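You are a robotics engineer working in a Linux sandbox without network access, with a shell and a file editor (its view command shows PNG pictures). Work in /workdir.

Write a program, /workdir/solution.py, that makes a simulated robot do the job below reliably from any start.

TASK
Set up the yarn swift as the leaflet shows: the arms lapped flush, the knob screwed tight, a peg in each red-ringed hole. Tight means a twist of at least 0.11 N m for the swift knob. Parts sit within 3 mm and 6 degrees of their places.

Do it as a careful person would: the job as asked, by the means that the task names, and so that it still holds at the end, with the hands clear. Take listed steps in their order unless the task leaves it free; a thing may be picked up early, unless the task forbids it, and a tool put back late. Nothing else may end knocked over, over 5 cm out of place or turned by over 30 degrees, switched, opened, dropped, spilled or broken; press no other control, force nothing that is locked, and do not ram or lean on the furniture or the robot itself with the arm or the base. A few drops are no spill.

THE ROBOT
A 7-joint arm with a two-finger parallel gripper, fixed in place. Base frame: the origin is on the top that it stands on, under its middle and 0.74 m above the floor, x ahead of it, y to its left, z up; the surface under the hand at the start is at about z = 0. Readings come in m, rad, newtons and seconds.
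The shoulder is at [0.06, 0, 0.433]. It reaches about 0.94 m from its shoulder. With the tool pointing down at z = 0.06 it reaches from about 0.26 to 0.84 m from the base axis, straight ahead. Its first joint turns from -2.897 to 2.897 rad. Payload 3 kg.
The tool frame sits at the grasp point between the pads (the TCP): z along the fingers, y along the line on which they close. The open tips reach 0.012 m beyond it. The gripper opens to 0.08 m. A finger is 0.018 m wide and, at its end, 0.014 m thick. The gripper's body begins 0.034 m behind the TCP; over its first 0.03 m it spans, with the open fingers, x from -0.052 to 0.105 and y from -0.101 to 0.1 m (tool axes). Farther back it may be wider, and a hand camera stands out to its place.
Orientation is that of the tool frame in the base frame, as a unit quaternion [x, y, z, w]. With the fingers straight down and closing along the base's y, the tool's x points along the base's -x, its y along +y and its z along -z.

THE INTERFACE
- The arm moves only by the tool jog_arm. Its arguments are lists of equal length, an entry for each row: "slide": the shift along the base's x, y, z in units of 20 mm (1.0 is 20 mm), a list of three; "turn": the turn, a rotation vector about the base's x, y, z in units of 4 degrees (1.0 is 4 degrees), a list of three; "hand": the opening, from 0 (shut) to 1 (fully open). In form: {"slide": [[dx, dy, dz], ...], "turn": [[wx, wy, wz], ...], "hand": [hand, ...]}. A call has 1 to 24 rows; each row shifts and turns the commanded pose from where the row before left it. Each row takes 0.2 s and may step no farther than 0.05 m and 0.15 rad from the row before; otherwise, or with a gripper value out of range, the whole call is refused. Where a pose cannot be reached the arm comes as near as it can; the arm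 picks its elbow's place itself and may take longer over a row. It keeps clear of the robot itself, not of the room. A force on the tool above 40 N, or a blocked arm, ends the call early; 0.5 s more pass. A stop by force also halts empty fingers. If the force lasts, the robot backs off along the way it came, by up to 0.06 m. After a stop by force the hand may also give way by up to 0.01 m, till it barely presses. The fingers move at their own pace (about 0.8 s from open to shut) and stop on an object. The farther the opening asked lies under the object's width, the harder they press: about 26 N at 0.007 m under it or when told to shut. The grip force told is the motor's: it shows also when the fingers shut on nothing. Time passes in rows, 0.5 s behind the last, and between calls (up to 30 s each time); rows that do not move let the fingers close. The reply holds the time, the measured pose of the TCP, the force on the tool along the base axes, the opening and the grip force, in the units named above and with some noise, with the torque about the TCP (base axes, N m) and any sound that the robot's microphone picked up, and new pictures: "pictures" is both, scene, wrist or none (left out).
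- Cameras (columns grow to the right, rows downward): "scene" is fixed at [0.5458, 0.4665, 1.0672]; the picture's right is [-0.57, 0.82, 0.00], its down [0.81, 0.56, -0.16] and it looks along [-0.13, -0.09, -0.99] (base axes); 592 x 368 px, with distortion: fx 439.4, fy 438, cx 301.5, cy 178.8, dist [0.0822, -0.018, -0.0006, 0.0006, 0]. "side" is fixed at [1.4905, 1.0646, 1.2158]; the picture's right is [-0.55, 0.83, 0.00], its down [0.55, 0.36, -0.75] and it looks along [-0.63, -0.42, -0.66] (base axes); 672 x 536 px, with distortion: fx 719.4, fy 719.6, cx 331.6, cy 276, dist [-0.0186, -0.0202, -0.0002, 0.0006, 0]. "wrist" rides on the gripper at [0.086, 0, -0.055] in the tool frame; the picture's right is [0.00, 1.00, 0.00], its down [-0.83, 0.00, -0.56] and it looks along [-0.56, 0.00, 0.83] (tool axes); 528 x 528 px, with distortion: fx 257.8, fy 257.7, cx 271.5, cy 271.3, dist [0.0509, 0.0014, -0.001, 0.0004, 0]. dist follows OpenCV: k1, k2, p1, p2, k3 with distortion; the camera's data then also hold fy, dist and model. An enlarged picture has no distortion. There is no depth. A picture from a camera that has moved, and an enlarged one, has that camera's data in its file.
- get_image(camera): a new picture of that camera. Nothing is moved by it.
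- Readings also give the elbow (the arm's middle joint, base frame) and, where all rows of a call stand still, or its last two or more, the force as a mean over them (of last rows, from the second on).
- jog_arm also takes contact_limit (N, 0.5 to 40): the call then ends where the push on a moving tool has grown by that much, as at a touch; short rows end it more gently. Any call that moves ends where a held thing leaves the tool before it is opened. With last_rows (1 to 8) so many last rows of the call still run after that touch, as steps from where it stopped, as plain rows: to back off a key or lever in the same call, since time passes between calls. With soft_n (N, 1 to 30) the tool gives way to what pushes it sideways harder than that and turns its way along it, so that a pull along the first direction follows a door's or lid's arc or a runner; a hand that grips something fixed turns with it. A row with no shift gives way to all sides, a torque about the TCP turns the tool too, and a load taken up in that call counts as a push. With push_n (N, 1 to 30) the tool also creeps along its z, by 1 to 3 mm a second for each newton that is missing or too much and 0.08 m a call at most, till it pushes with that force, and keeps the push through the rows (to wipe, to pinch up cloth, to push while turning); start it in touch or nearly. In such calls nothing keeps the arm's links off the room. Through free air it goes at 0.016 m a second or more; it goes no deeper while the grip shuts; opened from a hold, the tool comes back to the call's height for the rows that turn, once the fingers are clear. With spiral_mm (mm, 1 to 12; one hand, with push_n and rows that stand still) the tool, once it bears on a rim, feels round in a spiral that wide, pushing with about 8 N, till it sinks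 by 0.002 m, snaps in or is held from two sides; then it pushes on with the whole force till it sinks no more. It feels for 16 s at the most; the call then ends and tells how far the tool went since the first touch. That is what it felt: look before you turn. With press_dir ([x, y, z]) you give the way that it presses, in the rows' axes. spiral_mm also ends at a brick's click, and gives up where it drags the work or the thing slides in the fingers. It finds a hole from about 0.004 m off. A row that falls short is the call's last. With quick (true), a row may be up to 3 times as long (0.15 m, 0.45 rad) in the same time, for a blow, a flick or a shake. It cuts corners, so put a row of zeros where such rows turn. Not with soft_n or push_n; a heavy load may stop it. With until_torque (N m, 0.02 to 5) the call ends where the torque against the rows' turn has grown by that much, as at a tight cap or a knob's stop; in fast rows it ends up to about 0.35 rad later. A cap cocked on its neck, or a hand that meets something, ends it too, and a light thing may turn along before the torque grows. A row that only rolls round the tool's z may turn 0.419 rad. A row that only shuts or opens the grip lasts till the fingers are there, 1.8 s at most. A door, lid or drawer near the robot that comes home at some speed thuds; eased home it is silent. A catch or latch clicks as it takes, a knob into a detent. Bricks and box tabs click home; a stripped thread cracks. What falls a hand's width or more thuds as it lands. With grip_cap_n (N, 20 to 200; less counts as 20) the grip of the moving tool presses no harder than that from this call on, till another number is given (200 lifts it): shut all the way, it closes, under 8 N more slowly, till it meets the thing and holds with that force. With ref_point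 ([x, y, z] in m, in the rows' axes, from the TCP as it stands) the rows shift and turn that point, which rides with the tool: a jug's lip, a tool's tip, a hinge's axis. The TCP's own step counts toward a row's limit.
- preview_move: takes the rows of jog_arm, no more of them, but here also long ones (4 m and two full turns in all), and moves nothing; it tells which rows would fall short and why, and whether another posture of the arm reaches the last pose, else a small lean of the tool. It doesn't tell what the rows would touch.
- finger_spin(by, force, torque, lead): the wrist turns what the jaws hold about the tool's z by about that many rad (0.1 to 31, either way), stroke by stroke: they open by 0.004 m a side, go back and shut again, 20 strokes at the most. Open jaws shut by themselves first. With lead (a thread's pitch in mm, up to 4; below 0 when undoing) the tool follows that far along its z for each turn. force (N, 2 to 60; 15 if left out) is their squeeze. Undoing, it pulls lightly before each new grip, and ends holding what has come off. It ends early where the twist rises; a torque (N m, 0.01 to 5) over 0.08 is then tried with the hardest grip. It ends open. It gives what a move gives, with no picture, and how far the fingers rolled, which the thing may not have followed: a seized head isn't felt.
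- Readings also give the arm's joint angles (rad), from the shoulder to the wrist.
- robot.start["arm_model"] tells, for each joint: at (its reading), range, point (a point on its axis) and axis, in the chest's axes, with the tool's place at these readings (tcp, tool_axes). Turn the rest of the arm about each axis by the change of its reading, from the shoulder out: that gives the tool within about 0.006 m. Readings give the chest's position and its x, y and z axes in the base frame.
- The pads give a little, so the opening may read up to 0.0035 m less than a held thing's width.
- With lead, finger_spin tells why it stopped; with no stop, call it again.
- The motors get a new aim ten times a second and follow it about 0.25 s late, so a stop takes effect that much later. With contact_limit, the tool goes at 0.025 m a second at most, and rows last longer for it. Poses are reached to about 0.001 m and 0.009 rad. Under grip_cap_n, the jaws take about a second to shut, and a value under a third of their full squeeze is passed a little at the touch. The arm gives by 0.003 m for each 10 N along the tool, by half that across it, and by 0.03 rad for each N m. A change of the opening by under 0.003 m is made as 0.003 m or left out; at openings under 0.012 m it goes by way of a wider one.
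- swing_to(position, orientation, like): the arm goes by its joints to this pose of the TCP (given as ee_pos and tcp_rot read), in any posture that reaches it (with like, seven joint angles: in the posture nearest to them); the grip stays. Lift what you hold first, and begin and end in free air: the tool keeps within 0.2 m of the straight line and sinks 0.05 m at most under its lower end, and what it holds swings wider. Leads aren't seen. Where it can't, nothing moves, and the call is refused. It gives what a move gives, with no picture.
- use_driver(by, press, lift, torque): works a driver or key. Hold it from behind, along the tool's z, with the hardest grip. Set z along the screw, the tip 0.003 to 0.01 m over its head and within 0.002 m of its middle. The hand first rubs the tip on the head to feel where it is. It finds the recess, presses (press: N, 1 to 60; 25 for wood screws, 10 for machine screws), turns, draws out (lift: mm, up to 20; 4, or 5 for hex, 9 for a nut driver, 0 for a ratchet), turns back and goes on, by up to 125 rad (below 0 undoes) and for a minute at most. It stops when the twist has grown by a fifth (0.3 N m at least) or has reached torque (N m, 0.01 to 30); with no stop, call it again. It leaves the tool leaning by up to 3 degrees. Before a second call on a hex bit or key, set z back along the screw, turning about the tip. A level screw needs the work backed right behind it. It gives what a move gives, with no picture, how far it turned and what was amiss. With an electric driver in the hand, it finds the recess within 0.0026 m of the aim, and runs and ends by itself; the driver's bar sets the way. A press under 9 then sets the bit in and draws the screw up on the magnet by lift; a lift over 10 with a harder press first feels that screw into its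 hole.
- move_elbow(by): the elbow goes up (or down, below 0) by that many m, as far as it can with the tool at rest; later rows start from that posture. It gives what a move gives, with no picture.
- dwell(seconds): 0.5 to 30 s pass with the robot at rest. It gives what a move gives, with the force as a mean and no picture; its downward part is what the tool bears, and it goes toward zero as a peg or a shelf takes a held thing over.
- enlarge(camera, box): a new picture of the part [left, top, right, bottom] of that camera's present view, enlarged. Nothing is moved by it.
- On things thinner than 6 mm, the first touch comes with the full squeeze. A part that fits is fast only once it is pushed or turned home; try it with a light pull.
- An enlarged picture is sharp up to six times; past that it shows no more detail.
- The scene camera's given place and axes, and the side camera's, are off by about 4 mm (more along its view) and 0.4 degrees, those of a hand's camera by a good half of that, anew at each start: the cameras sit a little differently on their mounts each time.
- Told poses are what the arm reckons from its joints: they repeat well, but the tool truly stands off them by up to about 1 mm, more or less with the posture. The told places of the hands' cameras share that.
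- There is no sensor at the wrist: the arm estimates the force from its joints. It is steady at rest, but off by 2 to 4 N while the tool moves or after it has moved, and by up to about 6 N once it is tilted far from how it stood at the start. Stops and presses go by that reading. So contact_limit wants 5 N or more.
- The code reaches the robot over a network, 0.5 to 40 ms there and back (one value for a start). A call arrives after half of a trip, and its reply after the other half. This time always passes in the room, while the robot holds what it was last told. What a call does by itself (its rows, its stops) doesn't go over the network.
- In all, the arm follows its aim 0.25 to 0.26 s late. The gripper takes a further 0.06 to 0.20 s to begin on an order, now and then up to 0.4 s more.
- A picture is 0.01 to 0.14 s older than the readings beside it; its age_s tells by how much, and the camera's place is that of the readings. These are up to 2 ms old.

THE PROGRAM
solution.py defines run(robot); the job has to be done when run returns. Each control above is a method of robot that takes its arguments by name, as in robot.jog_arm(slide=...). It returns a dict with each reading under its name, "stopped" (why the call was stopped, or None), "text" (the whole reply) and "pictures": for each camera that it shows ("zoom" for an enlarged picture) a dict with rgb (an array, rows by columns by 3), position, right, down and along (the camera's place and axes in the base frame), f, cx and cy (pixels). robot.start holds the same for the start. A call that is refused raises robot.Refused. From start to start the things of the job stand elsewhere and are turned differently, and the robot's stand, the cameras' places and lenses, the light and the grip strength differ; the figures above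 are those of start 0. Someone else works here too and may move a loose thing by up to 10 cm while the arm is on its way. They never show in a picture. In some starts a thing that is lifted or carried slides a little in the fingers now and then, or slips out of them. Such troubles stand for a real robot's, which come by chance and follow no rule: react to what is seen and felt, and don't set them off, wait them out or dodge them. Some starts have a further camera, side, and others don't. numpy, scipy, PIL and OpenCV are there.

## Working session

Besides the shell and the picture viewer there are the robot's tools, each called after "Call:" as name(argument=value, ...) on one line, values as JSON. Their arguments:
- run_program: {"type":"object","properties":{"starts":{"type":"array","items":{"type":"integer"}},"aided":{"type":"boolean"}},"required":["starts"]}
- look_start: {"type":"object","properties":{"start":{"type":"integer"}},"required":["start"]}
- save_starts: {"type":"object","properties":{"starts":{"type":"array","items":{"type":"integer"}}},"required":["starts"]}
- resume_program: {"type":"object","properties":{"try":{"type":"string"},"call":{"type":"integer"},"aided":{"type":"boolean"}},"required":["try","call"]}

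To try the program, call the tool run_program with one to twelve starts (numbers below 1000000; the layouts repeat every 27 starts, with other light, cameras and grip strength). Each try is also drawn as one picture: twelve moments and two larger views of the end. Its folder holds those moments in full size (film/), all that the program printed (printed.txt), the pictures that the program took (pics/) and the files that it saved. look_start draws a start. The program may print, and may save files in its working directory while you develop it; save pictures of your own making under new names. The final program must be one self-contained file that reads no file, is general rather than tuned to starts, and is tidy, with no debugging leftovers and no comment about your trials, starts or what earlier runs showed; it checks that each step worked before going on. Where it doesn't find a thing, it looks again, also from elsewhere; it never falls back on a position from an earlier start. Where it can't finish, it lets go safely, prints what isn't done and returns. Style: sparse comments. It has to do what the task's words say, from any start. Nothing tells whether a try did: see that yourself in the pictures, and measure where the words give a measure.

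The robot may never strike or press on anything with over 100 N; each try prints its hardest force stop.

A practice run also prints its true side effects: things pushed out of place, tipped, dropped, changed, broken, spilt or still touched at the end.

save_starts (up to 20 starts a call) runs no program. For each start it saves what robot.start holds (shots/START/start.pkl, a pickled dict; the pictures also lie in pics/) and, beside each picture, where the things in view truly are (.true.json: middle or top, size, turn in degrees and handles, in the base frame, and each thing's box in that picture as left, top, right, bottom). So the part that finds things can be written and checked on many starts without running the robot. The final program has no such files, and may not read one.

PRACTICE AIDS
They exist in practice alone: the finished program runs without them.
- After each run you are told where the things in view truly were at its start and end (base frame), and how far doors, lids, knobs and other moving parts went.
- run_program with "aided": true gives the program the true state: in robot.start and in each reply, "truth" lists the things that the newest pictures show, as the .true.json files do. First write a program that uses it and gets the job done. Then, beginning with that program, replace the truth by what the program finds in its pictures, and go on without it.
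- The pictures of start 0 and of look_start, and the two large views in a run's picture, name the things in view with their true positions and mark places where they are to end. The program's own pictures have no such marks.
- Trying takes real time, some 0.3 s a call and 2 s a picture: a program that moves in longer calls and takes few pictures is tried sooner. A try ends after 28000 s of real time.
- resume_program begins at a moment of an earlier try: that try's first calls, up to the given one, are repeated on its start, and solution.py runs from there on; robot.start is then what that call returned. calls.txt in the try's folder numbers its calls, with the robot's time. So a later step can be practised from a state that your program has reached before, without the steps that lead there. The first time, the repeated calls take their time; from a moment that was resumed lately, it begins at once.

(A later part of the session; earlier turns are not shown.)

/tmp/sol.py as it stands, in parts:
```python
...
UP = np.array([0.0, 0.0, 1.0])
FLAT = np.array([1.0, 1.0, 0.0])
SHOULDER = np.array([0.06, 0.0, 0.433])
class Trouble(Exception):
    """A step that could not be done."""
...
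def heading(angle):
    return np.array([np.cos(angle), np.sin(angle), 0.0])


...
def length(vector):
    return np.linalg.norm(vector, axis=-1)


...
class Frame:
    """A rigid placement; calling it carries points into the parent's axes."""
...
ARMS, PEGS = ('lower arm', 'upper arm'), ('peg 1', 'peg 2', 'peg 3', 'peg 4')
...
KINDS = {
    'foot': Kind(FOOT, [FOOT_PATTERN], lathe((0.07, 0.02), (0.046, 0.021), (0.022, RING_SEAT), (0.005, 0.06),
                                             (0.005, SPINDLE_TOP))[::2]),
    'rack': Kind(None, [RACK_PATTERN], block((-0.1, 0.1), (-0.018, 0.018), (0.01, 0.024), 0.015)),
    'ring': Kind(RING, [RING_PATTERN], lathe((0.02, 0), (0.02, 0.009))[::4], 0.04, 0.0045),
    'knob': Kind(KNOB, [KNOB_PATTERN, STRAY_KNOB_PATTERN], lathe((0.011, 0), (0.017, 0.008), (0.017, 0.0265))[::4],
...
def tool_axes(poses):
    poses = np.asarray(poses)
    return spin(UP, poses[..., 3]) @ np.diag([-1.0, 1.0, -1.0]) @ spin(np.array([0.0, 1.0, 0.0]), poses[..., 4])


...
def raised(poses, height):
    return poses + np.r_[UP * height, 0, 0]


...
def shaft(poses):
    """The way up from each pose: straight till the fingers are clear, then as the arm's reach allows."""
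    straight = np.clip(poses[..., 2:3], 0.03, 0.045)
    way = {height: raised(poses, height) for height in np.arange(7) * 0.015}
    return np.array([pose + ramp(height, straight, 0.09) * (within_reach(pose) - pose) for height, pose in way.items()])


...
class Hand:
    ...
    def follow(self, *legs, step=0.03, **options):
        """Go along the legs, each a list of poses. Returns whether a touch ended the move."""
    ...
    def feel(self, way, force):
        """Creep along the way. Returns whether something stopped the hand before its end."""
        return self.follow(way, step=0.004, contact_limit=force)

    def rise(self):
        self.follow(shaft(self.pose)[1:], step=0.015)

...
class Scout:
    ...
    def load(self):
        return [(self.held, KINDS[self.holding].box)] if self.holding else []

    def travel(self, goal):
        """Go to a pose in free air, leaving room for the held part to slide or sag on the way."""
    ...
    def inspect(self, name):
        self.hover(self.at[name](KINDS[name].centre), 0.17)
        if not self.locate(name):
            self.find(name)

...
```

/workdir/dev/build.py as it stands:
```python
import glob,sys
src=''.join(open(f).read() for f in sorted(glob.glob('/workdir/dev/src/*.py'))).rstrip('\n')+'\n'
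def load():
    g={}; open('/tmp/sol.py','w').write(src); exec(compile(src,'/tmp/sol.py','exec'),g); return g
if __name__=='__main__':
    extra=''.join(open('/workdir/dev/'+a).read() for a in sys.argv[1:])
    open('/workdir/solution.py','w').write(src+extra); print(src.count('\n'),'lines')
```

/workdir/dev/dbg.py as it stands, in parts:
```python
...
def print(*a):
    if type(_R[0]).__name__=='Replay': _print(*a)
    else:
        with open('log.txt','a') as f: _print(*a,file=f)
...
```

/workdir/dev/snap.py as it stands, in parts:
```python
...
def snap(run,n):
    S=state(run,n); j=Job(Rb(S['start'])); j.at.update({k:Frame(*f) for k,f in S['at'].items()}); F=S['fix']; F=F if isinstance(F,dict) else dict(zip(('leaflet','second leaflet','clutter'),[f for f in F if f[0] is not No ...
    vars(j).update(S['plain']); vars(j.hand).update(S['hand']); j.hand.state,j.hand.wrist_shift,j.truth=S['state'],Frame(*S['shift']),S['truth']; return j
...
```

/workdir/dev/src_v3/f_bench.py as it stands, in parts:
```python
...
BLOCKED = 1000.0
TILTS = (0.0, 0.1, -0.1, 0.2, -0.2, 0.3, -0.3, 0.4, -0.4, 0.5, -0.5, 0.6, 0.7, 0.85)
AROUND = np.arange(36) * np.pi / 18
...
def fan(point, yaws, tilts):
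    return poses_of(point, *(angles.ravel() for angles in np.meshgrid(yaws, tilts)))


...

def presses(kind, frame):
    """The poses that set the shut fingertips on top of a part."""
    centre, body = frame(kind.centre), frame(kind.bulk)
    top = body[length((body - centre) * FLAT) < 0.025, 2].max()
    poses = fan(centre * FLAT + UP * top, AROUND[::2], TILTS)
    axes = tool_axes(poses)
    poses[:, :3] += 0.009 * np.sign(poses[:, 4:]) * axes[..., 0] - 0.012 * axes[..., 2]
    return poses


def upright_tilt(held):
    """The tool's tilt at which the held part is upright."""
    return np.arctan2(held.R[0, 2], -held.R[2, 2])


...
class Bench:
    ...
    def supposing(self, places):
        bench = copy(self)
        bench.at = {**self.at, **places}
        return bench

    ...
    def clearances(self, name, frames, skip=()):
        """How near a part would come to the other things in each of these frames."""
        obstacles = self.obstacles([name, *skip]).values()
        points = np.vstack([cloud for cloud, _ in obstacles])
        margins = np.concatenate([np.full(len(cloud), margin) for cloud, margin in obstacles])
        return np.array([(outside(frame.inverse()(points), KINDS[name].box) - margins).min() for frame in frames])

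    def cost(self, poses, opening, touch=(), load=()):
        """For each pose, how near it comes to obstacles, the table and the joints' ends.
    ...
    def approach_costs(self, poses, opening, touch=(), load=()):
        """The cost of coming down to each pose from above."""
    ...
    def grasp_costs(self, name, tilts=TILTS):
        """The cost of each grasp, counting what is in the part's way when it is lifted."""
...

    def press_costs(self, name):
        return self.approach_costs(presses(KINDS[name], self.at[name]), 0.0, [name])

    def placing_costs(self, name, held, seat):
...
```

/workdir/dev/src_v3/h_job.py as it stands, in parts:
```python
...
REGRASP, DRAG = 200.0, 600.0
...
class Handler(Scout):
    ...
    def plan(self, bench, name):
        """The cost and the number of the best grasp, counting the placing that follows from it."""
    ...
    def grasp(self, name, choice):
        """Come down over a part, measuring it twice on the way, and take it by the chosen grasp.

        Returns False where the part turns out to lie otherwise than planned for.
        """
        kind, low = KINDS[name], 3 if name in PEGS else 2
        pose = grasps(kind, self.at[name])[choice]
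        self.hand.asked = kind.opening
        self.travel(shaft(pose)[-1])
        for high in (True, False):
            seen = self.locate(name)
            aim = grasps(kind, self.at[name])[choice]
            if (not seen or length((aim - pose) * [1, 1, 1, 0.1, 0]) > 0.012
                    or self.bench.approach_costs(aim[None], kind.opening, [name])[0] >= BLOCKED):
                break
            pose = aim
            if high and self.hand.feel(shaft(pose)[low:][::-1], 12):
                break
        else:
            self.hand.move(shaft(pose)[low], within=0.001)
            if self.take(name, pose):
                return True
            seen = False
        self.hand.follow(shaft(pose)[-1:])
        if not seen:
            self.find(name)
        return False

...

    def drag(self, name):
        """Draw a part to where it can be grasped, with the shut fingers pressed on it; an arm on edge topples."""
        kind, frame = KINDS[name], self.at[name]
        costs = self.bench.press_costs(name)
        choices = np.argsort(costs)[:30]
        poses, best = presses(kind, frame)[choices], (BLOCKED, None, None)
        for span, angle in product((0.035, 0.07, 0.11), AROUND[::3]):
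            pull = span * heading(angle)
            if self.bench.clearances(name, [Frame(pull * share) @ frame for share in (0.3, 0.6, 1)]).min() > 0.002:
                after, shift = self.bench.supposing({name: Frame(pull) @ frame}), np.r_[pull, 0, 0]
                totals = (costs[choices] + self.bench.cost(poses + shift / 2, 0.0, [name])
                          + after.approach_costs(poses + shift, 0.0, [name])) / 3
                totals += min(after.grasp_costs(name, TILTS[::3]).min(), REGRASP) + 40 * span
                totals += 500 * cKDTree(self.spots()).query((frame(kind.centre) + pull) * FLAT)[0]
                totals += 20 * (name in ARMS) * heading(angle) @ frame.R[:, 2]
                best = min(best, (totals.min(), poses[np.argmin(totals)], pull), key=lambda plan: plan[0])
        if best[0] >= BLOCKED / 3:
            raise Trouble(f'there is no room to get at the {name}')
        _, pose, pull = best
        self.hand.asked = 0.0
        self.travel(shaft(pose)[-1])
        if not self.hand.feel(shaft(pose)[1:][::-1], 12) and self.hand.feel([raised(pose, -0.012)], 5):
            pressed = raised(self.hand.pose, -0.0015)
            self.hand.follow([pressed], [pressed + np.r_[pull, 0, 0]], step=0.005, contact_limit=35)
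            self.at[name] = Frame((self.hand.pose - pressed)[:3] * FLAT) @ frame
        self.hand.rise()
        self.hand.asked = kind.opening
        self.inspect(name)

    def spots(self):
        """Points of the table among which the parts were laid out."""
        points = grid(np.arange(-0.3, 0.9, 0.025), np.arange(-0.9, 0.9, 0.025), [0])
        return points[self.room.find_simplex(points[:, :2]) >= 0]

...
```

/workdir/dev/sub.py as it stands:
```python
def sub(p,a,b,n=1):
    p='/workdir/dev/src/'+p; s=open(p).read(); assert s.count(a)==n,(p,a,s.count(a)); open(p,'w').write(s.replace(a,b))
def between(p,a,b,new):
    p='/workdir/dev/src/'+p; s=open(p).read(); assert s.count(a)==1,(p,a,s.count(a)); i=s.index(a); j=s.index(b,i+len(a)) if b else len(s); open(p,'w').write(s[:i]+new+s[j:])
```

```bash
cd /workdir/dev; cat > p.py <<'E'
from sub import *
between('f_bench.py','def presses(kind, frame):','def upright_tilt','''def presses(kind, frame, opening):
    """The poses that set a fingertip on top of a part: both when shut, else either one."""
    centre, body = frame(kind.centre), frame(kind.bulk)
    top = body[length((body - centre) * FLAT) < 0.025, 2].max()
    poses = fan(centre * FLAT + UP * top, AROUND[::2], TILTS)
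    axes = tool_axes(poses)
    poses[:, :3] += 0.009 * np.sign(poses[:, 4:]) * axes[..., 0] - 0.012 * axes[..., 2]
    aside = np.pad((opening / 2 + 0.007) * axes[..., 1], ((0, 0), (0, 2)))
    return np.vstack([poses + aside, poses - aside]) if opening else poses


''')
sub('f_bench.py','''    def press_costs(self, name):
        return self.approach_costs(presses(KINDS[name], self.at[name]), 0.0, [name])
''','''    def press_costs(self, name, opening=0.0):
        return self.approach_costs(presses(KINDS[name], self.at[name], opening), opening, [name])
''')
between('h_job.py','    def drag(self, name):','        self.travel(shaft(pose)[-1])\n        if not self.hand.feel(shaft(pose)[1:]','''    def plan_drag(self, name):
        """The fingers' opening, the pose and the pull that bring a part to where it can be grasped."""
        kind, frame = KINDS[name], self.at[name]
        for opening in (0.0, 0.08):
            costs = self.bench.press_costs(name, opening)
            choices = np.argsort(costs)[:30]
            poses, best = presses(kind, frame, opening)[choices], (BLOCKED, None, None)
            for span, angle in product((0.035, 0.07, 0.11), AROUND[::3]) if costs.min() < BLOCKED else ():
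                pull = span * heading(angle)
                if self.bench.clearances(name, [Frame(pull * share) @ frame for share in (0.3, 0.6, 1)]).min() > 0.002:
                    after, shift = self.bench.supposing({name: Frame(pull) @ frame}), np.r_[pull, 0, 0]
                    totals = (costs[choices] + self.bench.cost(poses + shift / 2, opening, [name])
                              + after.approach_costs(poses + shift, opening, [name])) / 3
                    totals += min(after.grasp_costs(name, TILTS[::3]).min(), REGRASP) + 40 * span
                    totals += 500 * cKDTree(self.spots()).query((frame(kind.centre) + pull) * FLAT)[0]
                    totals += 20 * (name in ARMS) * heading(angle) @ frame.R[:, 2]
                    best = min(best, (totals.min(), poses[np.argmin(totals)], pull), key=lambda plan: plan[0])
            if best[0] < BLOCKED / 3:
                return opening, *best[1:]
        raise Trouble(f'there is no room to get at the {name}')

    def drag(self, name):
        """Draw a part along with a fingertip pressed on it; an arm on edge topples."""
        kind, frame = KINDS[name], self.at[name]
        self.hand.asked, pose, pull = self.plan_drag(name)
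''')
E
python3 p.py; cat > q.py <<'E'
from snap import *
import sys
runs=pickle.load(open('/tmp/layouts.pkl','rb')); name=sys.argv[1]
rng=np.random.default_rng(int(sys.argv[2]))
for L in sorted(runs)[int(sys.argv[2])::2]:
    r,n,n0=runs[L]; j=snap(r,n if name=='knob' else n0); b=j.bench; p0=j.at[name].p.copy(); out={}
    if j.holding or name not in j.at: print(L,'skip'); continue
    for _ in range(24):
        for _ in range(30):
            f=Frame(p0*FLAT+rng.uniform(.05,.1)*heading(rng.uniform(0,7)))
            if b.clearances(name,[f],['stand','base'])[0]>.012 and not(f.p[0]<.18 and -.16<f.p[1]<.24): break
        j.at[name]=f
        if j.plan(b,name)[0]<BLOCKED: k='grasp'
        else:
            try: k='drag%d'%(j.plan_drag(name)[0]>0)
            except Trouble:
                rr=length((f.p-SHOULDER)*FLAT)
                hub=j.at['foot'].p
                k='far' if rr>.75 else 'cross' if length(f.p-hub)<.25 and name=='knob' else 'none'
                if k=='none': print('   ',L,f.p,round(rr,3))
        out[k]=out.get(k,0)+1
    print(L,r,p0,out,flush=True)
E
(timeout 550 python3 q.py knob 0 > /tmp/a0.txt 2>&1 & timeout 550 python3 q.py knob 1 > /tmp/a1.txt 2>&1; wait); cat /tmp/a0.txt /tmp/a1.txt
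```

```text
0 039_start108 [0.075 0.478 0.   ] {'grasp': 23, 'drag0': 1}
2 039_start110 [ 0.492 -0.035  0.   ] {'grasp': 13, 'drag0': 8, 'drag1': 2, 'cross': 1}
4 035_start4 [0.408 0.499 0.   ] {'grasp': 18, 'drag0': 3, 'drag1': 1, 'cross': 2}
6 040_start114 [ 0.505 -0.08   0.   ] {'grasp': 23, 'cross': 1}
8 035_start8 [0.252 0.089 0.   ] {'drag1': 7, 'grasp': 13, 'drag0': 4}
10 040_start118 [0.338 0.786 0.   ] {'far': 3, 'drag1': 7, 'grasp': 11, 'drag0': 3}
12 040_start120 [0.776 0.097 0.   ] {'grasp': 23, 'drag0': 1}
1 034_start1 [0.716 0.168 0.   ] {'grasp': 21, 'drag0': 3}
3 039_start111 [ 0.689 -0.063  0.   ] {'grasp': 22, 'drag0': 1, 'cross': 1}
5 040_start113 [0.01  0.459 0.   ] {'grasp': 24}
7 040_start115 [0.368 0.282 0.   ] {'grasp': 24}
9 040_start117 [0.343 0.163 0.   ] {'grasp': 23, 'cross': 1}
11 040_start119 [0.811 0.117 0.   ] {'grasp': 22, 'drag1': 1, 'drag0': 1}
13 040_start121 [ 0.469 -0.088  0.   ] {'grasp': 24}
15 040_start123 [0.114 0.383 0.   ] {'grasp': 24}
17 036_start17 [0.416 0.217 0.   ] {'grasp': 24}
```

```bash
cd /workdir/dev; cat mkres.py; python3 mkres.py 040_start116 217 "j.persist(j.screw_on); j.stand_down()"; sed -i 's/for L in sorted(runs)\[int(sys.argv\[2\])::2\]:/for L in eval(sys.argv[3]):/' q.py; cp q.py mv.py; (nohup python3 mv.py knob 0 "[14,16,18,19,20,21,22,23,24,25,26]" > /tmp/a0.txt 2>&1 &) ; grep -n "" ../runs/040_start116/calls.txt | sed -n 215,222p | cut -c1-150
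```

```text
"""mkres.py RUN N CODE : debug solution that resumes RUN after call N with the job's state, and runs CODE (j = job)"""
import sys,pickle,base64,zlib,build,snap,numpy as np
run,n,code=sys.argv[1],int(sys.argv[2]),sys.argv[3]
j=snap.snap(run,n); S=dict(snap.state(run,n)); S['fix']=j.bench.fixtures; st=dict(S['start']); st['pictures']={'wrist':dict(st['pictures']['wrist'],rgb=[0]*len(st['pictures']['wrist']['rgb']))}; S['start']=st
blob=base64.b64encode(zlib.compress(pickle.dumps(S))).decode()
open('/workdir/solution.py','w').write(build.src+open('dbg.py').read()+f'''
def _run(robot):
    import base64,zlib
    S=_pk.loads(zlib.decompress(base64.b64decode("{blob}"))); now=robot.start; robot.start=S['start']; robot.n={n}; robot.truth=S['truth']
    j=Job(robot); j.at.update({{k:Frame(*f) for k,f in S['at'].items()}}); j.bench.fixtures.update(S['fix']); j.held=S['held'] and Frame(*S['held'])
    vars(j).update(S['plain']); vars(j.hand).update(S['hand']); j.hand.state,j.hand.wrist_shift=S['state'],Frame(*S['shift']); h=j.hand
    exec({code!r},dict(globals(),j=j,h=h,robot=robot))
''')
215:215 291.6 s jog_arm
216:216 292.6 s dwell
217:217 292.6 s enlarge
218:218 310.1 s get_image
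219:219 310.1 s get_image
220:220 311.3 s jog_arm
221:221 312.4 s jog_arm
222:222 314.7 s jog_arm
```

Call:
resume_program(try="040_start116", call=217, aided=true)

```text
start 116: the program ran to its end; ended at 588 s after 79 calls; force stops 0; side effects: none; picture: runs/041_start116/film.png
truly, at the start (base frame, m): swift foot middle [0.414, -0.325, 0.041], turned 50.0 degrees; thrust ring middle [0.222, -0.241, 0.005], turned 48.0 degrees; swift arm middle [0.331, -0.572, 0.009], turned 17.0 degrees; swift arm middle [0.317, -0.696, 0.009], turned 175.0 degrees; yarn peg middle [0.3, -0.107, 0.057], turned 90.0 degrees; yarn peg middle [0.3, -0.062, 0.057], turned 90.0 degrees; yarn peg middle [0.3, -0.017, 0.057], turned 90.0 degrees; yarn peg middle [0.3, 0.028, 0.057], turned 90.0 degrees; swift knob middle [0.252, 0.082, 0.014], turned -42.0 degrees; lantern cane middle [0.455, 0.22, 0.047], turned 90.0 degrees; lantern cane middle [0.417, 0.22, 0.047], turned 90.0 degrees; lantern cane middle [0.379, 0.22, 0.047], turned 90.0 degrees; lantern cane middle [0.341, 0.22, 0.047], turned 90.0 degrees; lantern cane middle [0.303, 0.22, 0.047], turned 90.0 degrees; lantern cane middle [0.265, 0.22, 0.047], turned 90.0 degrees; lantern ring middle [0.42, 0.35, 0.007], turned 90.0 degrees
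truly, at the end (base frame, m): swift foot middle [0.414, -0.326, 0.041], turned 49.0 degrees; thrust ring middle [0.413, -0.325, 0.045], turned 37.0 degrees; swift arm middle [0.414, -0.326, 0.058], turned 172.0 degrees; swift arm middle [0.414, -0.326, 0.058], turned -98.0 degrees; yarn peg middle [0.3, -0.107, 0.057], turned 90.0 degrees; yarn peg middle [0.3, -0.062, 0.057], turned 90.0 degrees; yarn peg middle [0.3, -0.017, 0.057], turned 90.0 degrees; yarn peg middle [0.3, 0.028, 0.057], turned 90.0 degrees; swift knob middle [0.414, -0.326, 0.082], turned -43.0 degrees
```

```bash
cd /workdir/runs/041_start116; cut -c1-200 log.txt | head -70; cat /tmp/a0.txt
```

```text
> screw_on[] #217 t0
 > pick['knob'] #217 t0
  plan knob 1004.1 [ 0.2472  0.162   0.0203 -1.3963  0.    ] cpu 0.3
  > inspect['knob'] #217 t0
   locate['knob'] #220 -> True [247.  161.6   0. ] y-0.7 t[0. 0.] truth [0.247, 0.162, 0.014] y-48.0 t0 q[0.98, 0.98] pose [ 0.3065  0.2133  0.17   -1.05    0.0003] q3 -0.007
  > spin_cross[] #220 t295.9
   plan knob 1004.1 [ 0.247   0.1616  0.0203 -1.3963  0.    ] cpu 0.2
  plan knob 1004.1 [ 0.247   0.1616  0.0203 -1.3963  0.    ] cpu 0.2
  > drag['knob'] #220 t295.9
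   #228 t328.7 jog_arm [0.2837, 0.1324, 0.0394] F [-0.7, -0.2, -0.2] op 0.08 stopped in row 6: the force on the tool changed by as much as was asked; the commanded pos []  
   #229 MOVED swift knob [0.247, 0.162, 0.013] [0.254, 0.146, 0.017]
   > inspect['knob'] #230 t333.7
    locate['knob'] #235 -> False [264.  130.5   0. ] y-0.7 t[0. 0.] truth [0.254, 0.146, 0.017] y-39.0 t42 q[0.09, 0.36] pose [ 0.3353  0.176   0.1698  1.0472 -0.0013] q3 0.04
    > find['knob'] #235 t338.4
     identify['knob'] #248 -> True [249.7 154.1   7.5] y127.4 t[ 15.8 -36.1] up [ 0.2765 -0.63    0.7257] truth [0.254, 0.146, 0.017] y-39.0 t42 q0.81
  plan knob 35.8 [ 0.2551  0.1419  0.0227 -1.1573  0.6   ] cpu 0.2
  locate['knob'] #259 -> True [250.2 154.4   7.5] y125.9 t[ 14.9 -36.5] truth [0.254, 0.146, 0.017] y-39.0 t42 q[1.0, 1.0] pose [ 0.2939  0.1707  0.1131 -1.1636  0.6051] q3 0.024
  locate['knob'] #262 -> True [250.4 154.1   7.5] y126.2 t[ 15.  -36.4] truth [0.254, 0.146, 0.017] y-39.0 t42 q[0.95, 0.95] pose [ 0.2558  0.1424  0.0527 -1.1818  0.6025] q3 -0.017
 > insert[] #267 t392.0
  measure_held[] #276 -> True [ 1.4  0.3 20.3] up [-7.2 -0.1] q[0.98] pose [ 0.4125 -0.324   0.1165 -1.1785 -0.1638] q3 -0.119
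  measure_foot[] #277 -> True [ 413.6 -325.5    0. ] y-2.4 t[0. 0.] truth [0.414, -0.325, 0.041] y50.0 t0 q[0.96]
   #281 t407.9 jog_arm [0.4132, -0.3244, 0.096] F [-1.2, 0.6, 0.4] op 0.0331 stopped in row 5: the force on the tool changed by as much as was asked; the commanded pos []  
   #287 t478.5 finger_spin [0.4136, -0.3253, 0.0924] F [-0.8, -1.1, 0.4] op 0.0513 None [] 17.802 
   #288 t541.3 finger_spin [0.4135, -0.3255, 0.0909] F [-0.6, 1.1, -1.5] op 0.051 None [] 15.708 
   #289 t576.7 finger_spin [0.4135, -0.3255, 0.0903] F [-1.0, -0.1, -1.7] op 0.0505 the twist at the wrist rose to the torque asked for [] 4.102 
> stand_down[] #292 t581.2
calls 296 t 588.2 cpu 29
14 040_start122 [0.409 0.653 0.   ] {'grasp': 24}
16 037_start16 [ 0.37  -0.015  0.   ] {'grasp': 16, 'drag1': 2, 'drag0': 6}
18 036_start18 [0.262 0.39  0.   ] {'grasp': 14, 'cross': 2, 'drag1': 2, 'drag0': 6}
19 039_start100 [ 0.489 -0.023  0.   ] {'grasp': 24}
20 039_start101 [0.469 0.697 0.   ] {'far': 6, 'grasp': 13, 'drag0': 4, 'drag1': 1}
    21 [ 0.222 -0.105  0.   ] 0.193
21 035_start21 [ 0.275 -0.031  0.   ] {'drag0': 3, 'grasp': 14, 'drag1': 3, 'cross': 3, 'none': 1}
22 039_start103 [0.384 0.398 0.   ] {'grasp': 13, 'cross': 4, 'drag0': 4, 'drag1': 3}
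23 039_start104 [0.488 0.717 0.   ] {'grasp': 13, 'far': 8, 'drag1': 2, 'drag0': 1}
24 037_start24 [ 0.724 -0.44   0.   ] {'grasp': 18, 'drag1': 5, 'far': 1}
25 039_start106 [0.307 0.263 0.   ] {'grasp': 24}
26 039_start107 [0.473 0.533 0.   ] {'grasp': 20, 'drag0': 3, 'cross': 1}
```

```bash
cd /workdir/dev; cat > p.py <<'E'
from sub import *
between('h_job.py','    def plan_drag(self, name):','    def drag(self, name):','''    def plan_drag(self, name):
        """The fingers' opening, the pose and the pull that bring a part to where it can be grasped.

        The knob is pressed behind its middle where there is room, so that it doesn't tip.
        """
        kind, frame = KINDS[name], self.at[name]
        pulls = [span * heading(angle) for span, angle in product((0.035, 0.07, 0.11), AROUND[::3])]
        pulls = [pull for pull in pulls if self.bench.clearances(name, [Frame(pull * share) @ frame for share in (0.3, 0.6, 1)]).min() > 0.002]
        benches = [self.bench.supposing({name: Frame(pull) @ frame}) for pull in pulls]
        outcomes = [min(after.grasp_costs(name, TILTS[::3]).min(), REGRASP) + 40 * length(pull)
                    + 500 * cKDTree(self.spots()).query((frame(kind.centre) + pull) * FLAT)[0]
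                    + 20 * (name in ARMS) * pull @ frame.R[:, 2] / length(pull) for pull, after in zip(pulls, benches)]
        for behind, opening in product((0.007, 0.0)[name != 'knob':], (0.0, 0.08)):
            costs, best = self.bench.press_costs(name, opening), (BLOCKED, None, None)
            centred = presses(kind, frame, opening)[np.argsort(costs)[:30]]
            for pull, after, outcome in zip(pulls, benches, outcomes) if costs.min() < BLOCKED else ():
                shift = np.r_[pull, 0, 0]
                poses = centred - behind * shift / length(shift)
                totals = outcome + (self.bench.approach_costs(poses, opening, [name]) + self.bench.cost(poses + shift / 2, opening, [name])
                                    + after.approach_costs(poses + shift, opening, [name])) / 3
                best = min(best, (totals.min(), poses[np.argmin(totals)], pull), key=lambda plan: plan[0])
            if best[0] < BLOCKED / 3:
                return opening, *best[1:]
        raise Trouble(f'there is no room to get at the {name}')

''')
E
python3 p.py; python3 mkres.py 040_start116 217 "print(j.plan_drag('knob')); j.drag('knob'); print(j.plan(j.bench,'knob'))"; grep -l "drag\['knob" ../runs/*/log.txt; grep -A4 "> drag\['knob" ../runs/03[4-9]*/log.txt | cut -c1-210 | head -50
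```

```text
../runs/035_start20/log.txt
../runs/036_start18/log.txt
../runs/040_start116/log.txt
../runs/041_start116/log.txt
../runs/035_start20/log.txt:  > drag['knob'] #194 t266.7
../runs/035_start20/log.txt-n bring
../runs/035_start20/log.txt-    self.pick(name)
../runs/035_start20/log.txt-    ~~~~~~~~~^^^^^^
../runs/035_start20/log.txt-  File "solution.py", line 1817, in new
--
../runs/036_start18/log.txt:  > drag['knob'] #296 t452.3
../runs/036_start18/log.txt-   #303 t488.0 jog_arm [0.3545, 0.3916, 0.0388] F [-0.1, 0.5, 1.7] op 0.0 stopped in row 6: the force on the tool changed by as much as was asked; the commanded pos []  
../runs/036_start18/log.txt-   #304 t489.4 jog_arm [0.3506, 0.3917, 0.039] F [0.4, 0.7, 0.9] op 0.0 stopped in row 5: the force on the tool passed its limit at 40 N (the readings are from af []  
../runs/036_start18/log.txt-   > inspect['knob'] #305 t491.8
../runs/036_start18/log.txt-    locate['knob'] #308 -> True [355.5 390.7  26.6] y-154.8 t[ 0.3 -0. ] truth [0.355, 0.392, 0.014] y37.0 t180 q[0.18, 1.0] pose [0.3515 0.3916 0.1703 4.1905 0.    ] q3 0.098
--
../runs/036_start18/log.txt:  > drag['knob'] #311 t498.4
../runs/036_start18/log.txt-   #315 t530.7 jog_arm [0.355, 0.3911, 0.0389] F [0.4, -0.1, 0.5] op 0.0 stopped in row 6: the force on the tool changed by as much as was asked; the commanded pos []  
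../runs/036_start18/log.txt-   #316 t532.2 jog_arm [0.348, 0.3925, 0.0389] F [-1.0, -1.0, 4.5] op 0.0008 stopped in row 5: the force on the tool passed its limit at 40 N (the readings are from af []  
../runs/036_start18/log.txt-   > inspect['knob'] #317 t534.3
../runs/036_start18/log.txt-    locate['knob'] #321 -> True [355.4 390.9  26.6] y165.6 t[ 0.2 -0.3] truth [0.355, 0.392, 0.014] y37.0 t180 q[0.08, 0.99] pose [0.3484 0.3929 0.1706 4.1844 0.0037] q3 0.119
--
../runs/036_start18/log.txt:  > drag['knob'] #324 t542.1
../runs/036_start18/log.txt-   #327 t574.3 jog_arm [0.3549, 0.3914, 0.0388] F [-0.1, -0.3, 1.3] op 0.0 stopped in row 6: the force on the tool changed by as much as was asked; the commanded pos []  
../runs/036_start18/log.txt-   #328 MOVED swift knob [0.356, 0.392, 0.013] [0.313, 0.396, 0.016]
../runs/036_start18/log.txt-   > inspect['knob'] #330 t582.9
../runs/036_start18/log.txt-    locate['knob'] #333 -> False [245.8 391.   26.6] y164.5 t[ 0.2 -0.3] truth [0.313, 0.396, 0.016] y91.0 t90 q[0.0, 0.0] pose [ 0.2465  0.3903  0.1696  4.1905 -0.0022] q3 0.136
--
../runs/036_start18/log.txt:  > drag['knob'] #364 t652.0
../runs/036_start18/log.txt-   #372 t675.8 jog_arm [0.3134, 0.3957, 0.0447] F [-0.6, -0.5, 0.5] op 0.0 stopped in row 6: the force on the tool passed its limit at 40 N (the readings are from af []  
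../runs/036_start18/log.txt-   #373 MOVED swift knob [0.313, 0.396, 0.016] [0.302, 0.396, 0.018]
../runs/036_start18/log.txt-   > inspect['knob'] #374 t681.1
../runs/036_start18/log.txt-    locate['knob'] #377 -> False [264.6 395.2  17. ] y0.7 t[57.3  0.7] truth [0.3, 0.396, 0.017] y122.0 t48 q[0.09, 0.12] pose [ 0.2774  0.3953  0.1698  3.6674 -0.0062] q3 0.138
--
../runs/036_start18/log.txt:  > drag['knob'] #405 t751.1
../runs/036_start18/log.txt-   #411 t793.3 jog_arm [0.3, 0.3958, 0.0503] F [-0.8, -0.5, 1.9] op 0.0 stopped in row 6: the force on the tool changed by as much as was asked; the commanded pos []  
../runs/036_start18/log.txt-   #412 MOVED swift knob [0.3, 0.396, 0.017] [0.287, 0.396, 0.014]
../runs/036_start18/log.txt-   > inspect['knob'] #413 t798.4
../runs/036_start18/log.txt-    locate['knob'] #416 -> False [259.5 378.4   8.6] y-11.3 t[45.1 -2.6] truth [0.287, 0.396, 0.014] y138.0 t0 q[0.0, 0.0] pose [ 0.2695  0.3781  0.1699  3.6616 -0.0039] q3 0.026
```

Call:
resume_program(try="040_start116", call=217, aided=true)

```text
start 116: the program ran to its end; ended at 356 s after 29 calls; force stops 0; side effects: none; picture: runs/042_start116/film.png
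truly, at the start (base frame, m): swift foot middle [0.414, -0.325, 0.041], turned 50.0 degrees; thrust ring middle [0.222, -0.241, 0.005], turned 48.0 degrees; swift arm middle [0.331, -0.572, 0.009], turned 17.0 degrees; swift arm middle [0.317, -0.696, 0.009], turned 175.0 degrees; yarn peg middle [0.3, -0.107, 0.057], turned 90.0 degrees; yarn peg middle [0.3, -0.062, 0.057], turned 90.0 degrees; yarn peg middle [0.3, -0.017, 0.057], turned 90.0 degrees; yarn peg middle [0.3, 0.028, 0.057], turned 90.0 degrees; swift knob middle [0.252, 0.082, 0.014], turned -42.0 degrees; lantern cane middle [0.455, 0.22, 0.047], turned 90.0 degrees; lantern cane middle [0.417, 0.22, 0.047], turned 90.0 degrees; lantern cane middle [0.379, 0.22, 0.047], turned 90.0 degrees; lantern cane middle [0.341, 0.22, 0.047], turned 90.0 degrees; lantern cane middle [0.303, 0.22, 0.047], turned 90.0 degrees; lantern cane middle [0.265, 0.22, 0.047], turned 90.0 degrees; lantern ring middle [0.42, 0.35, 0.007], turned 90.0 degrees
truly, at the end (base frame, m): swift foot middle [0.414, -0.325, 0.041], turned 50.0 degrees; swift arm middle [0.414, -0.326, 0.058], turned 173.0 degrees; swift arm middle [0.414, -0.326, 0.058], turned -98.0 degrees; yarn peg middle [0.3, -0.107, 0.057], turned 90.0 degrees; yarn peg middle [0.3, -0.062, 0.057], turned 90.0 degrees; yarn peg middle [0.3, -0.017, 0.057], turned 90.0 degrees; yarn peg middle [0.3, 0.028, 0.057], turned 90.0 degrees; swift knob middle [0.254, 0.149, 0.017], turned -42.0 degrees; lantern cane middle [0.303, 0.22, 0.047], turned 90.0 degrees; lantern cane middle [0.341, 0.22, 0.047], turned 90.0 degrees; lantern cane middle [0.265, 0.22, 0.047], turned 90.0 degrees; lantern cane middle [0.379, 0.22, 0.047], turned 90.0 degrees; lantern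 cane middle [0.417, 0.22, 0.047], turned 90.0 degrees; lantern cane middle [0.455, 0.22, 0.047], turned 90.0 degrees; knurled nut middle [0.28, 0.31, 0.009], turned 90.0 degrees; lantern ring middle [0.42, 0.35, 0.007], turned 90.0 degrees
```

```bash
cd /workdir/runs/042_start116; cut -c1-200 log.txt | head -70
```

```text
(0.08, array([0.284 , 0.1318, 0.0393, 1.0472, 0.1   ]), array([ 0.0175, -0.0303,  0.    ]))
> drag['knob'] #217 t0
   #225 t328.0 jog_arm [0.2844, 0.1327, 0.04] F [0.3, 0.1, -0.2] op 0.0798 stopped in row 6: the force on the tool changed by as much as was asked; the commanded pos []  
   #226 MOVED swift knob [0.247, 0.162, 0.013] [0.254, 0.149, 0.017]
 > inspect['knob'] #227 t333.0
  locate['knob'] #233 -> False [263.9 131.3   0. ] y0.6 t[0. 0.] truth [0.254, 0.149, 0.017] y-42.0 t46 q[0.0, 0.41] pose [ 0.3347  0.177   0.17    1.0472 -0.0003] q3 0.056
  > find['knob'] #233 t338.8
   identify['knob'] #246 -> True [248.6 157.4   7.9] y140.1 t[ 20.4 -37.1] up [ 0.3556 -0.6481  0.6734] truth [0.254, 0.149, 0.017] y-42.0 t46 q0.73
plan knob 36.5 [ 0.2553  0.145   0.0223 -1.069   0.6   ] cpu 0.2
(np.float64(36.47209291276257), np.int64(22))
calls 246 t 355.8 cpu 29
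```

```bash
cd /workdir/dev; cat > p.py <<'E'
from sub import *
between('h_job.py','    def plan_drag(self, name):','    def spots(self):','''    def plan_drag(self, name):
        """The fingers' opening, whether they hook the part, their pose, and the pull that makes room for a grasp."""
        def outcome(pull):
            if self.bench.clearances(name, [Frame(pull * share) @ frame for share in (0.3, 0.6, 1)]).min() < 0.002:
                return BLOCKED
            after = self.bench.supposing({name: Frame(pull) @ frame})
            return (min(after.grasp_costs(name, TILTS[::3]).min(), REGRASP) + 40 * length(pull)
                    + 500 * cKDTree(self.spots()).query((frame(kind.centre) + pull) * FLAT)[0]
                    + 20 * (name in ARMS) * pull @ frame.R[:, 2] / length(pull))

        kind, frame, spans = KINDS[name], self.at[name], (0.035, 0.07, 0.11)
        outcomes = {angle: [outcome(span * heading(angle)) for span in spans] for angle in AROUND[::3]}
        for hooked, opening in product((True, False) if name == 'knob' else (False,), (0.0, 0.08)):
            best = (BLOCKED / 3, None, None)
            for angle in outcomes:
                poses = presses(kind, frame, opening) - hooked * np.r_[0.036 * heading(angle) + 0.016 * UP, 0, 0]
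                costs = self.bench.approach_costs(poses, opening, [] if hooked else [name])
                costs += 60 * hooked * abs(np.sin(2 * (poses[:, 3] - angle)))
                poses, costs = poses[np.argsort(costs)[:30]], np.sort(costs)[:30]
                for span, rest in zip(spans, outcomes[angle]):
                    shift = np.r_[(span + 0.01 * hooked) * heading(angle), 0, 0]
                    if rest + costs[0] / 3 < best[0]:
                        totals = rest + (costs + self.bench.cost(poses + shift / 2, opening, [name])
                                         + self.bench.approach_costs(poses + shift, opening, [name])) / 3
                        best = min(best, (totals.min(), poses[np.argmin(totals)], shift), key=lambda plan: plan[0])
            if best[1] is not None:
                return opening, hooked, *best[1:]
        raise Trouble(f'there is no room to get at the {name}')

    def drag(self, name):
        """Draw a part along with a fingertip, set behind it or pressed on it; an arm on edge topples."""
        self.hand.asked, hooked, pose, shift = self.plan_drag(name)
        self.travel(shaft(pose)[-1])
        if not self.hand.feel(shaft(pose)[not hooked:][::-1], 12) and (hooked or self.hand.feel([raised(pose, -0.012)], 5)):
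            start = raised(self.hand.pose, -0.0015)
            self.hand.follow([start], [start + shift], step=0.005, contact_limit=12 if hooked else 35)
            self.at[name] = Frame((self.hand.pose - start)[:3] * FLAT - 0.01 * hooked * shift[:3] / length(shift)) @ self.at[name]
            self.hand.follow([self.hand.pose - 0.004 * hooked * shift / length(shift)])
        self.hand.rise()
        self.hand.asked = KINDS[name].opening
        self.inspect(name)

''')
E
python3 p.py; python3 mkres.py 040_start116 217 "print(j.plan_drag('knob')); j.drag('knob'); print(j.plan(j.bench,'knob'))"; cat > q.py <<'E'
from snap import *
import time
for r,n,name in (('040_start116',217,'knob'),('036_start18',296,'knob'),('036_start18',364,'knob'),('040_start112',233,'upper arm'),('040_start121',135,'upper arm'),('040_start123',140,'upper arm')):
    j=snap(r,n); t=time.time(); print(r,j.at[name].p,j.plan_drag(name),round(time.time()-t,1))
E
python3 q.py; grep -A2 "> drag\['upper" ../runs/040*/log.txt | cut -c1-130
```

```text
040_start116 [0.247 0.162 0.   ] (0.08, False, array([0.284, 0.132, 0.039, 1.047, 0.1  ]), array([ 0.017, -0.03 ,  0.   ,  0.   ,  0.   ])) 13.5
036_start18 [0.355 0.392 0.027] (0.0, False, array([0.355, 0.392, 0.039, 4.189, 0.   ]), array([-0.11,  0.  ,  0.  ,  0.  ,  0.  ])) 12.8
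036_start18 [0.3   0.395 0.017] (0.08, True, array([0.318, 0.452, 0.032, 3.84 , 0.3  ]), array([-0.039, -0.023,  0.   ,  0.   ,  0.   ])) 12.4
040_start112 [0.818 0.332 0.   ] (0.0, False, array([0.821, 0.333, 0.033, 3.491, 0.4  ]), array([-0.095, -0.055,  0.   ,  0.   ,  0.   ])) 4.0
040_start121 [ 0.273 -0.797  0.   ] (0.0, False, array([ 0.273, -0.801,  0.033,  1.745,  0.4  ]), array([0.  , 0.07, 0.  , 0.  , 0.  ])) 3.6
040_start123 [0.803 0.276 0.   ] (0.0, False, array([0.809, 0.278, 0.032, 3.491, 0.2  ]), array([-0.035,  0.   ,  0.   ,  0.   ,  0.   ])) 5.9
../runs/040_start112/log.txt:  > drag['upper arm'] #233 t319.8
../runs/040_start112/log.txt-   #241 t347.9 jog_arm [0.821, 0.3331, 0.0327] F [-1.2, 0.9, 2.5] op 0.0 stopped in row 6: the force 
../runs/040_start112/log.txt-   > inspect['upper arm'] #244 t356.7
--
../runs/040_start121/log.txt:  > drag['upper arm'] #135 t191.9
../runs/040_start121/log.txt-   #144 t218.7 jog_arm [0.2735, -0.8014, 0.0328] F [1.3, -0.2, 1.5] op 0.0 stopped in row 6: the forc
../runs/040_start121/log.txt-   > inspect['upper arm'] #146 t225.2
--
../runs/040_start123/log.txt:  > drag['upper arm'] #140 t193.8
../runs/040_start123/log.txt-   #148 t222.4 jog_arm [0.8087, 0.2786, 0.0317] F [1.0, -0.4, 3.1] op 0.0 stopped in row 6: the force
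../runs/040_start123/log.txt-   > inspect['upper arm'] #150 t227.5
```

```bash
cd /workdir/dev; sed -i "s/k='drag%d'%(j.plan_drag(name)\[0\]>0)/k='hook' if j.plan_drag(name)[1] else 'press'/; s/range(24)/range(16)/" mv.py; (timeout 570 python3 mv.py knob 0 "[2,8,16,18,20]" > /tmp/a0.txt 2>&1 & timeout 570 python3 mv.py knob 1 "[10,21,22,23,24]" > /tmp/a1.txt 2>&1; wait); cat /tmp/a0.txt /tmp/a1.txt
```

```text
2 039_start110 [ 0.492 -0.035  0.   ] {'grasp': 10, 'hook': 3, 'press': 3}
8 035_start8 [0.252 0.089 0.   ] {'grasp': 12, 'press': 4}
16 037_start16 [ 0.37  -0.015  0.   ] {'grasp': 11, 'press': 3, 'hook': 2}
18 036_start18 [0.262 0.39  0.   ] {'cross': 1, 'press': 2, 'grasp': 9, 'hook': 4}
20 039_start101 [0.469 0.697 0.   ] {'far': 5, 'grasp': 10, 'hook': 1}
10 040_start118 [0.338 0.786 0.   ] {'far': 6, 'grasp': 7, 'hook': 3}
21 035_start21 [ 0.275 -0.031  0.   ] {'cross': 1, 'grasp': 7, 'press': 4, 'hook': 4}
22 039_start103 [0.384 0.398 0.   ] {'grasp': 13, 'cross': 3}
23 039_start104 [0.488 0.717 0.   ] {'grasp': 11, 'far': 4, 'hook': 1}
24 037_start24 [ 0.724 -0.44   0.   ] {'hook': 4, 'grasp': 12}
```

```bash
cd /workdir/dev; python3 mkres.py 040_start120 160 "
import itertools
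j.inspect('knob')
for k in range(4):
    if k==2: j.plan_drag.__func__.__globals__['product']=lambda *a,**kw: [(True,0.08)] if a[0]==(True,False) else itertools.product(*a,**kw)
    print(j.plan_drag('knob')); j.drag('knob')
"
```

```text
(no output)
```

Call:
resume_program(try="040_start120", call=160, aided=true)

```text
start 120: the program ran to its end; ended at 326 s after 33 calls; force stops 0; side effects: none; picture: runs/043_start120/film.png
truly, at the start (base frame, m): swift foot middle [0.597, -0.101, 0.041], turned 39.0 degrees; thrust ring middle [0.472, 0.121, 0.005], turned 31.0 degrees; swift arm middle [0.387, -0.144, 0.009], turned 112.0 degrees; swift arm middle [0.227, -0.277, 0.009], turned 149.0 degrees; yarn peg middle [0.631, 0.136, 0.057], turned 45.0 degrees; yarn peg middle [0.663, 0.168, 0.057], turned 45.0 degrees; yarn peg middle [0.695, 0.2, 0.057], turned 45.0 degrees; yarn peg middle [0.726, 0.232, 0.057], turned 45.0 degrees; swift knob middle [0.776, 0.096, 0.014], turned -151.0 degrees; leaflet middle [0.309, 0.248, 0.133], turned 56.0 degrees
truly, at the end (base frame, m): swift foot middle [0.597, -0.101, 0.041], turned 39.0 degrees; thrust ring middle [0.597, -0.102, 0.045], turned 21.0 degrees; swift arm middle [0.597, -0.101, 0.058], turned 112.0 degrees; swift arm middle [0.597, -0.101, 0.058], turned -158.0 degrees; yarn peg middle [0.631, 0.136, 0.057], turned 45.0 degrees; yarn peg middle [0.663, 0.168, 0.057], turned 45.0 degrees; yarn peg middle [0.695, 0.2, 0.057], turned 45.0 degrees; yarn peg middle [0.726, 0.232, 0.057], turned 45.0 degrees; swift knob middle [0.729, 0.101, 0.014], turned -156.0 degrees; lantern cane middle [0.918, 0.312, 0.047], turned 45.0 degrees; lantern cane middle [0.945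, 0.285, 0.047], turned 45.0 degrees; lantern cane middle [0.892, 0.339, 0.047], turned 45.0 degrees; lantern cane middle [0.972, 0.258, 0.047], turned 45.0 degrees; lantern cane middle [0.865, 0.366, 0.047], turned 45.0 degrees; lantern cane middle [0.838, 0.393, 0.047], turned 45.0 degrees; knurled nut middle [0.912, 0.446, 0.009], turned 45.0 degrees
ValueError('The truth value of an array with more than one element is ambiguous. Use a.any() or a.all()')
```

```bash
cd /workdir/runs/043_start120; cut -c1-200 log.txt | head -70
```

```text
> inspect['knob'] #160 t0
 locate['knob'] #167 -> True [777.   96.3   0. ] y0.4 t[0. 0.] truth [0.776, 0.096, 0.014] y-151.0 t0 q[1.0, 1.0] pose [ 0.7761  0.0971  0.1698  0.522  -0.    ] q3 0.031
(0.0, True, array([0.8081, 0.1143, 0.0225, 2.0944, 0.    ]), array([-0.039 , -0.0225,  0.    ,  0.    ,  0.    ]))
> drag['knob'] #167 t222.0
   #176 MOVED swift knob [0.776, 0.096, 0.014] [0.743, 0.077, 0.014]
 > inspect['knob'] #178 t273.0
  locate['knob'] #182 -> True [743.1  76.7   0. ] y-3.5 t[0. 0.] truth [0.743, 0.077, 0.014] y-152.0 t0 q[0.97, 0.99] pose [ 0.7479  0.0788  0.1708  2.0916 -0.0037] q3 0.007
(0.0, True, array([0.765 , 0.0388, 0.0233, 2.0944, 0.1   ]), array([-0.0225,  0.039 ,  0.    ,  0.    ,  0.    ]))
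> drag['knob'] #182 t277.6
   #186 MOVED swift knob [0.743, 0.077, 0.014] [0.729, 0.101, 0.014]
 > inspect['knob'] #188 t322.4
  locate['knob'] #191 -> True [729.1 101.4   0. ] y8.0 t[0. 0.] truth [0.729, 0.101, 0.014] y-156.0 t0 q[0.32, 0.97] pose [0.7253 0.1071 0.1705 2.0916 0.0055] q3 0.003
d.opening, [name]) + BLOCKED * on_edge
            ~~~~~~~~~~~~~~~~~~~^^^^^^^^^^^^^^^^^^^^^^^^^^^^^
  File "solution.py", line 850, in approach_costs
    costs = self.cost(poses, opening, touch, load) + 12 * abs(poses[:, 4])
            ~~~~~~~~~^^^^^^^^^^^^^^^^^^^^^^^^^^^^^
  File "solution.py", line 831, in cost
    corners = np.vstack([frame(block(*box.T)) for frame, box in whole])
                               ~~~~~^^^^^^^^
  File "solution.py", line 78, in block
    return np.array(list(product(*spans)))
                         ~~~~~~~^^^^^^^^
  File "<string>", line 5, in <lambda>
ValueError: The truth value of an array with more than one element is ambiguous. Use a.any() or a.all()

[('leaflet', [0.309, 0.248, 0.133], 0), ('thrust ring', [0.597, -0.102, 0.045], 0), ('swift knob', [0.729, 0.101, 0.014], 0), ('yarn peg', [0.631, 0.136, 0.057], 0), ('yarn peg', [0.663, 0.168, 0.057]
calls 193 t 325.8 cpu 74
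```

```bash
cd /workdir/dev; python3 mkres.py 040_start120 160 "
import itertools
j.inspect('knob')
j.plan_drag.__func__.__globals__['product']=lambda *a,**kw: [(True,0.08)] if isinstance(a[0],tuple) and a[0]==(True,False) else __import__('itertools').product(*a,**kw)
for k in range(3):
    j.drag('knob')
"
```

```text
(no output)
```

Call:
resume_program(try="040_start120", call=160, aided=true)

```text
start 120: the program ran to its end; ended at 349 s after 38 calls; force stops 0; side effects: none; picture: runs/044_start120/film.png
truly, at the start (base frame, m): swift foot middle [0.597, -0.101, 0.041], turned 39.0 degrees; thrust ring middle [0.472, 0.121, 0.005], turned 31.0 degrees; swift arm middle [0.387, -0.144, 0.009], turned 112.0 degrees; swift arm middle [0.227, -0.277, 0.009], turned 149.0 degrees; yarn peg middle [0.631, 0.136, 0.057], turned 45.0 degrees; yarn peg middle [0.663, 0.168, 0.057], turned 45.0 degrees; yarn peg middle [0.695, 0.2, 0.057], turned 45.0 degrees; yarn peg middle [0.726, 0.232, 0.057], turned 45.0 degrees; swift knob middle [0.776, 0.096, 0.014], turned -151.0 degrees; leaflet middle [0.309, 0.248, 0.133], turned 56.0 degrees
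truly, at the end (base frame, m): swift foot middle [0.597, -0.101, 0.041], turned 39.0 degrees; swift arm middle [0.597, -0.101, 0.058], turned 112.0 degrees; swift arm middle [0.597, -0.101, 0.058], turned -158.0 degrees; yarn peg middle [0.631, 0.136, 0.057], turned 45.0 degrees; yarn peg middle [0.663, 0.168, 0.057], turned 45.0 degrees; yarn peg middle [0.695, 0.2, 0.057], turned 45.0 degrees; yarn peg middle [0.726, 0.232, 0.057], turned 45.0 degrees; swift knob middle [0.748, 0.079, 0.014], turned -166.0 degrees; lantern cane middle [0.945, 0.285, 0.047], turned 45.0 degrees; lantern cane middle [0.972, 0.258, 0.047], turned 45.0 degrees; lantern cane middle [0.918, 0.312, 0.047], turned 45.0 degrees; lantern cane middle [0.892, 0.339, 0.047], turned 45.0 degrees; lantern cane middle [0.865, 0.366, 0.047], turned 45.0 degrees; lantern cane middle [0.838, 0.393, 0.047], turned 45.0 degrees; knurled nut middle [0.912, 0.446, 0.009], turned 45.0 degrees; lantern ring middle [1.039, 0.375, 0.007], turned 45.0 degrees
```

```bash
cd /workdir/runs/044_start120; cut -c1-200 log.txt | head -70; cd /workdir/dev; python3 build.py dbg.py
```

```text
> inspect['knob'] #160 t0
 locate['knob'] #166 -> True [777.   96.2   0. ] y0.4 t[0. 0.] truth [0.776, 0.096, 0.014] y-151.0 t0 q[0.99, 0.99] pose [ 0.7758  0.0968  0.1697  0.5239 -0.0035] q3 0.033
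> drag['knob'] #166 t219.4
   #174 MOVED swift knob [0.776, 0.096, 0.014] [0.748, 0.08, 0.014]
 > inspect['knob'] #176 t262.4
  locate['knob'] #179 -> True [747.8  80.4   0. ] y-2.2 t[0. 0.] truth [0.748, 0.08, 0.014] y-160.0 t0 q[0.99, 0.99] pose [ 0.7476  0.0793  0.1699  2.0944 -0.0047] q3 0.096
> drag['knob'] #179 t265.6
   #183 MOVED swift knob [0.748, 0.08, 0.014] [0.776, 0.095, 0.014]
 > inspect['knob'] #185 t302.8
  locate['knob'] #188 -> True [776.   95.3   0. ] y-2.4 t[0. 0.] truth [0.776, 0.095, 0.014] y-165.0 t0 q[0.95, 0.96] pose [ 0.7773  0.097   0.1704  2.0944 -0.0007] q3 0.075
> drag['knob'] #188 t306.0
   #192 MOVED swift knob [0.776, 0.095, 0.014] [0.748, 0.079, 0.014]
 > inspect['knob'] #194 t344.4
  locate['knob'] #198 -> True [747.6  79.4   0. ] y-3.1 t[0. 0.] truth [0.748, 0.079, 0.014] y-166.0 t0 q[0.98, 0.98] pose [ 0.7464  0.0783  0.1698  2.0988 -0.001 ] q3 0.089
calls 198 t 348.8 cpu 71
1738 lines
```

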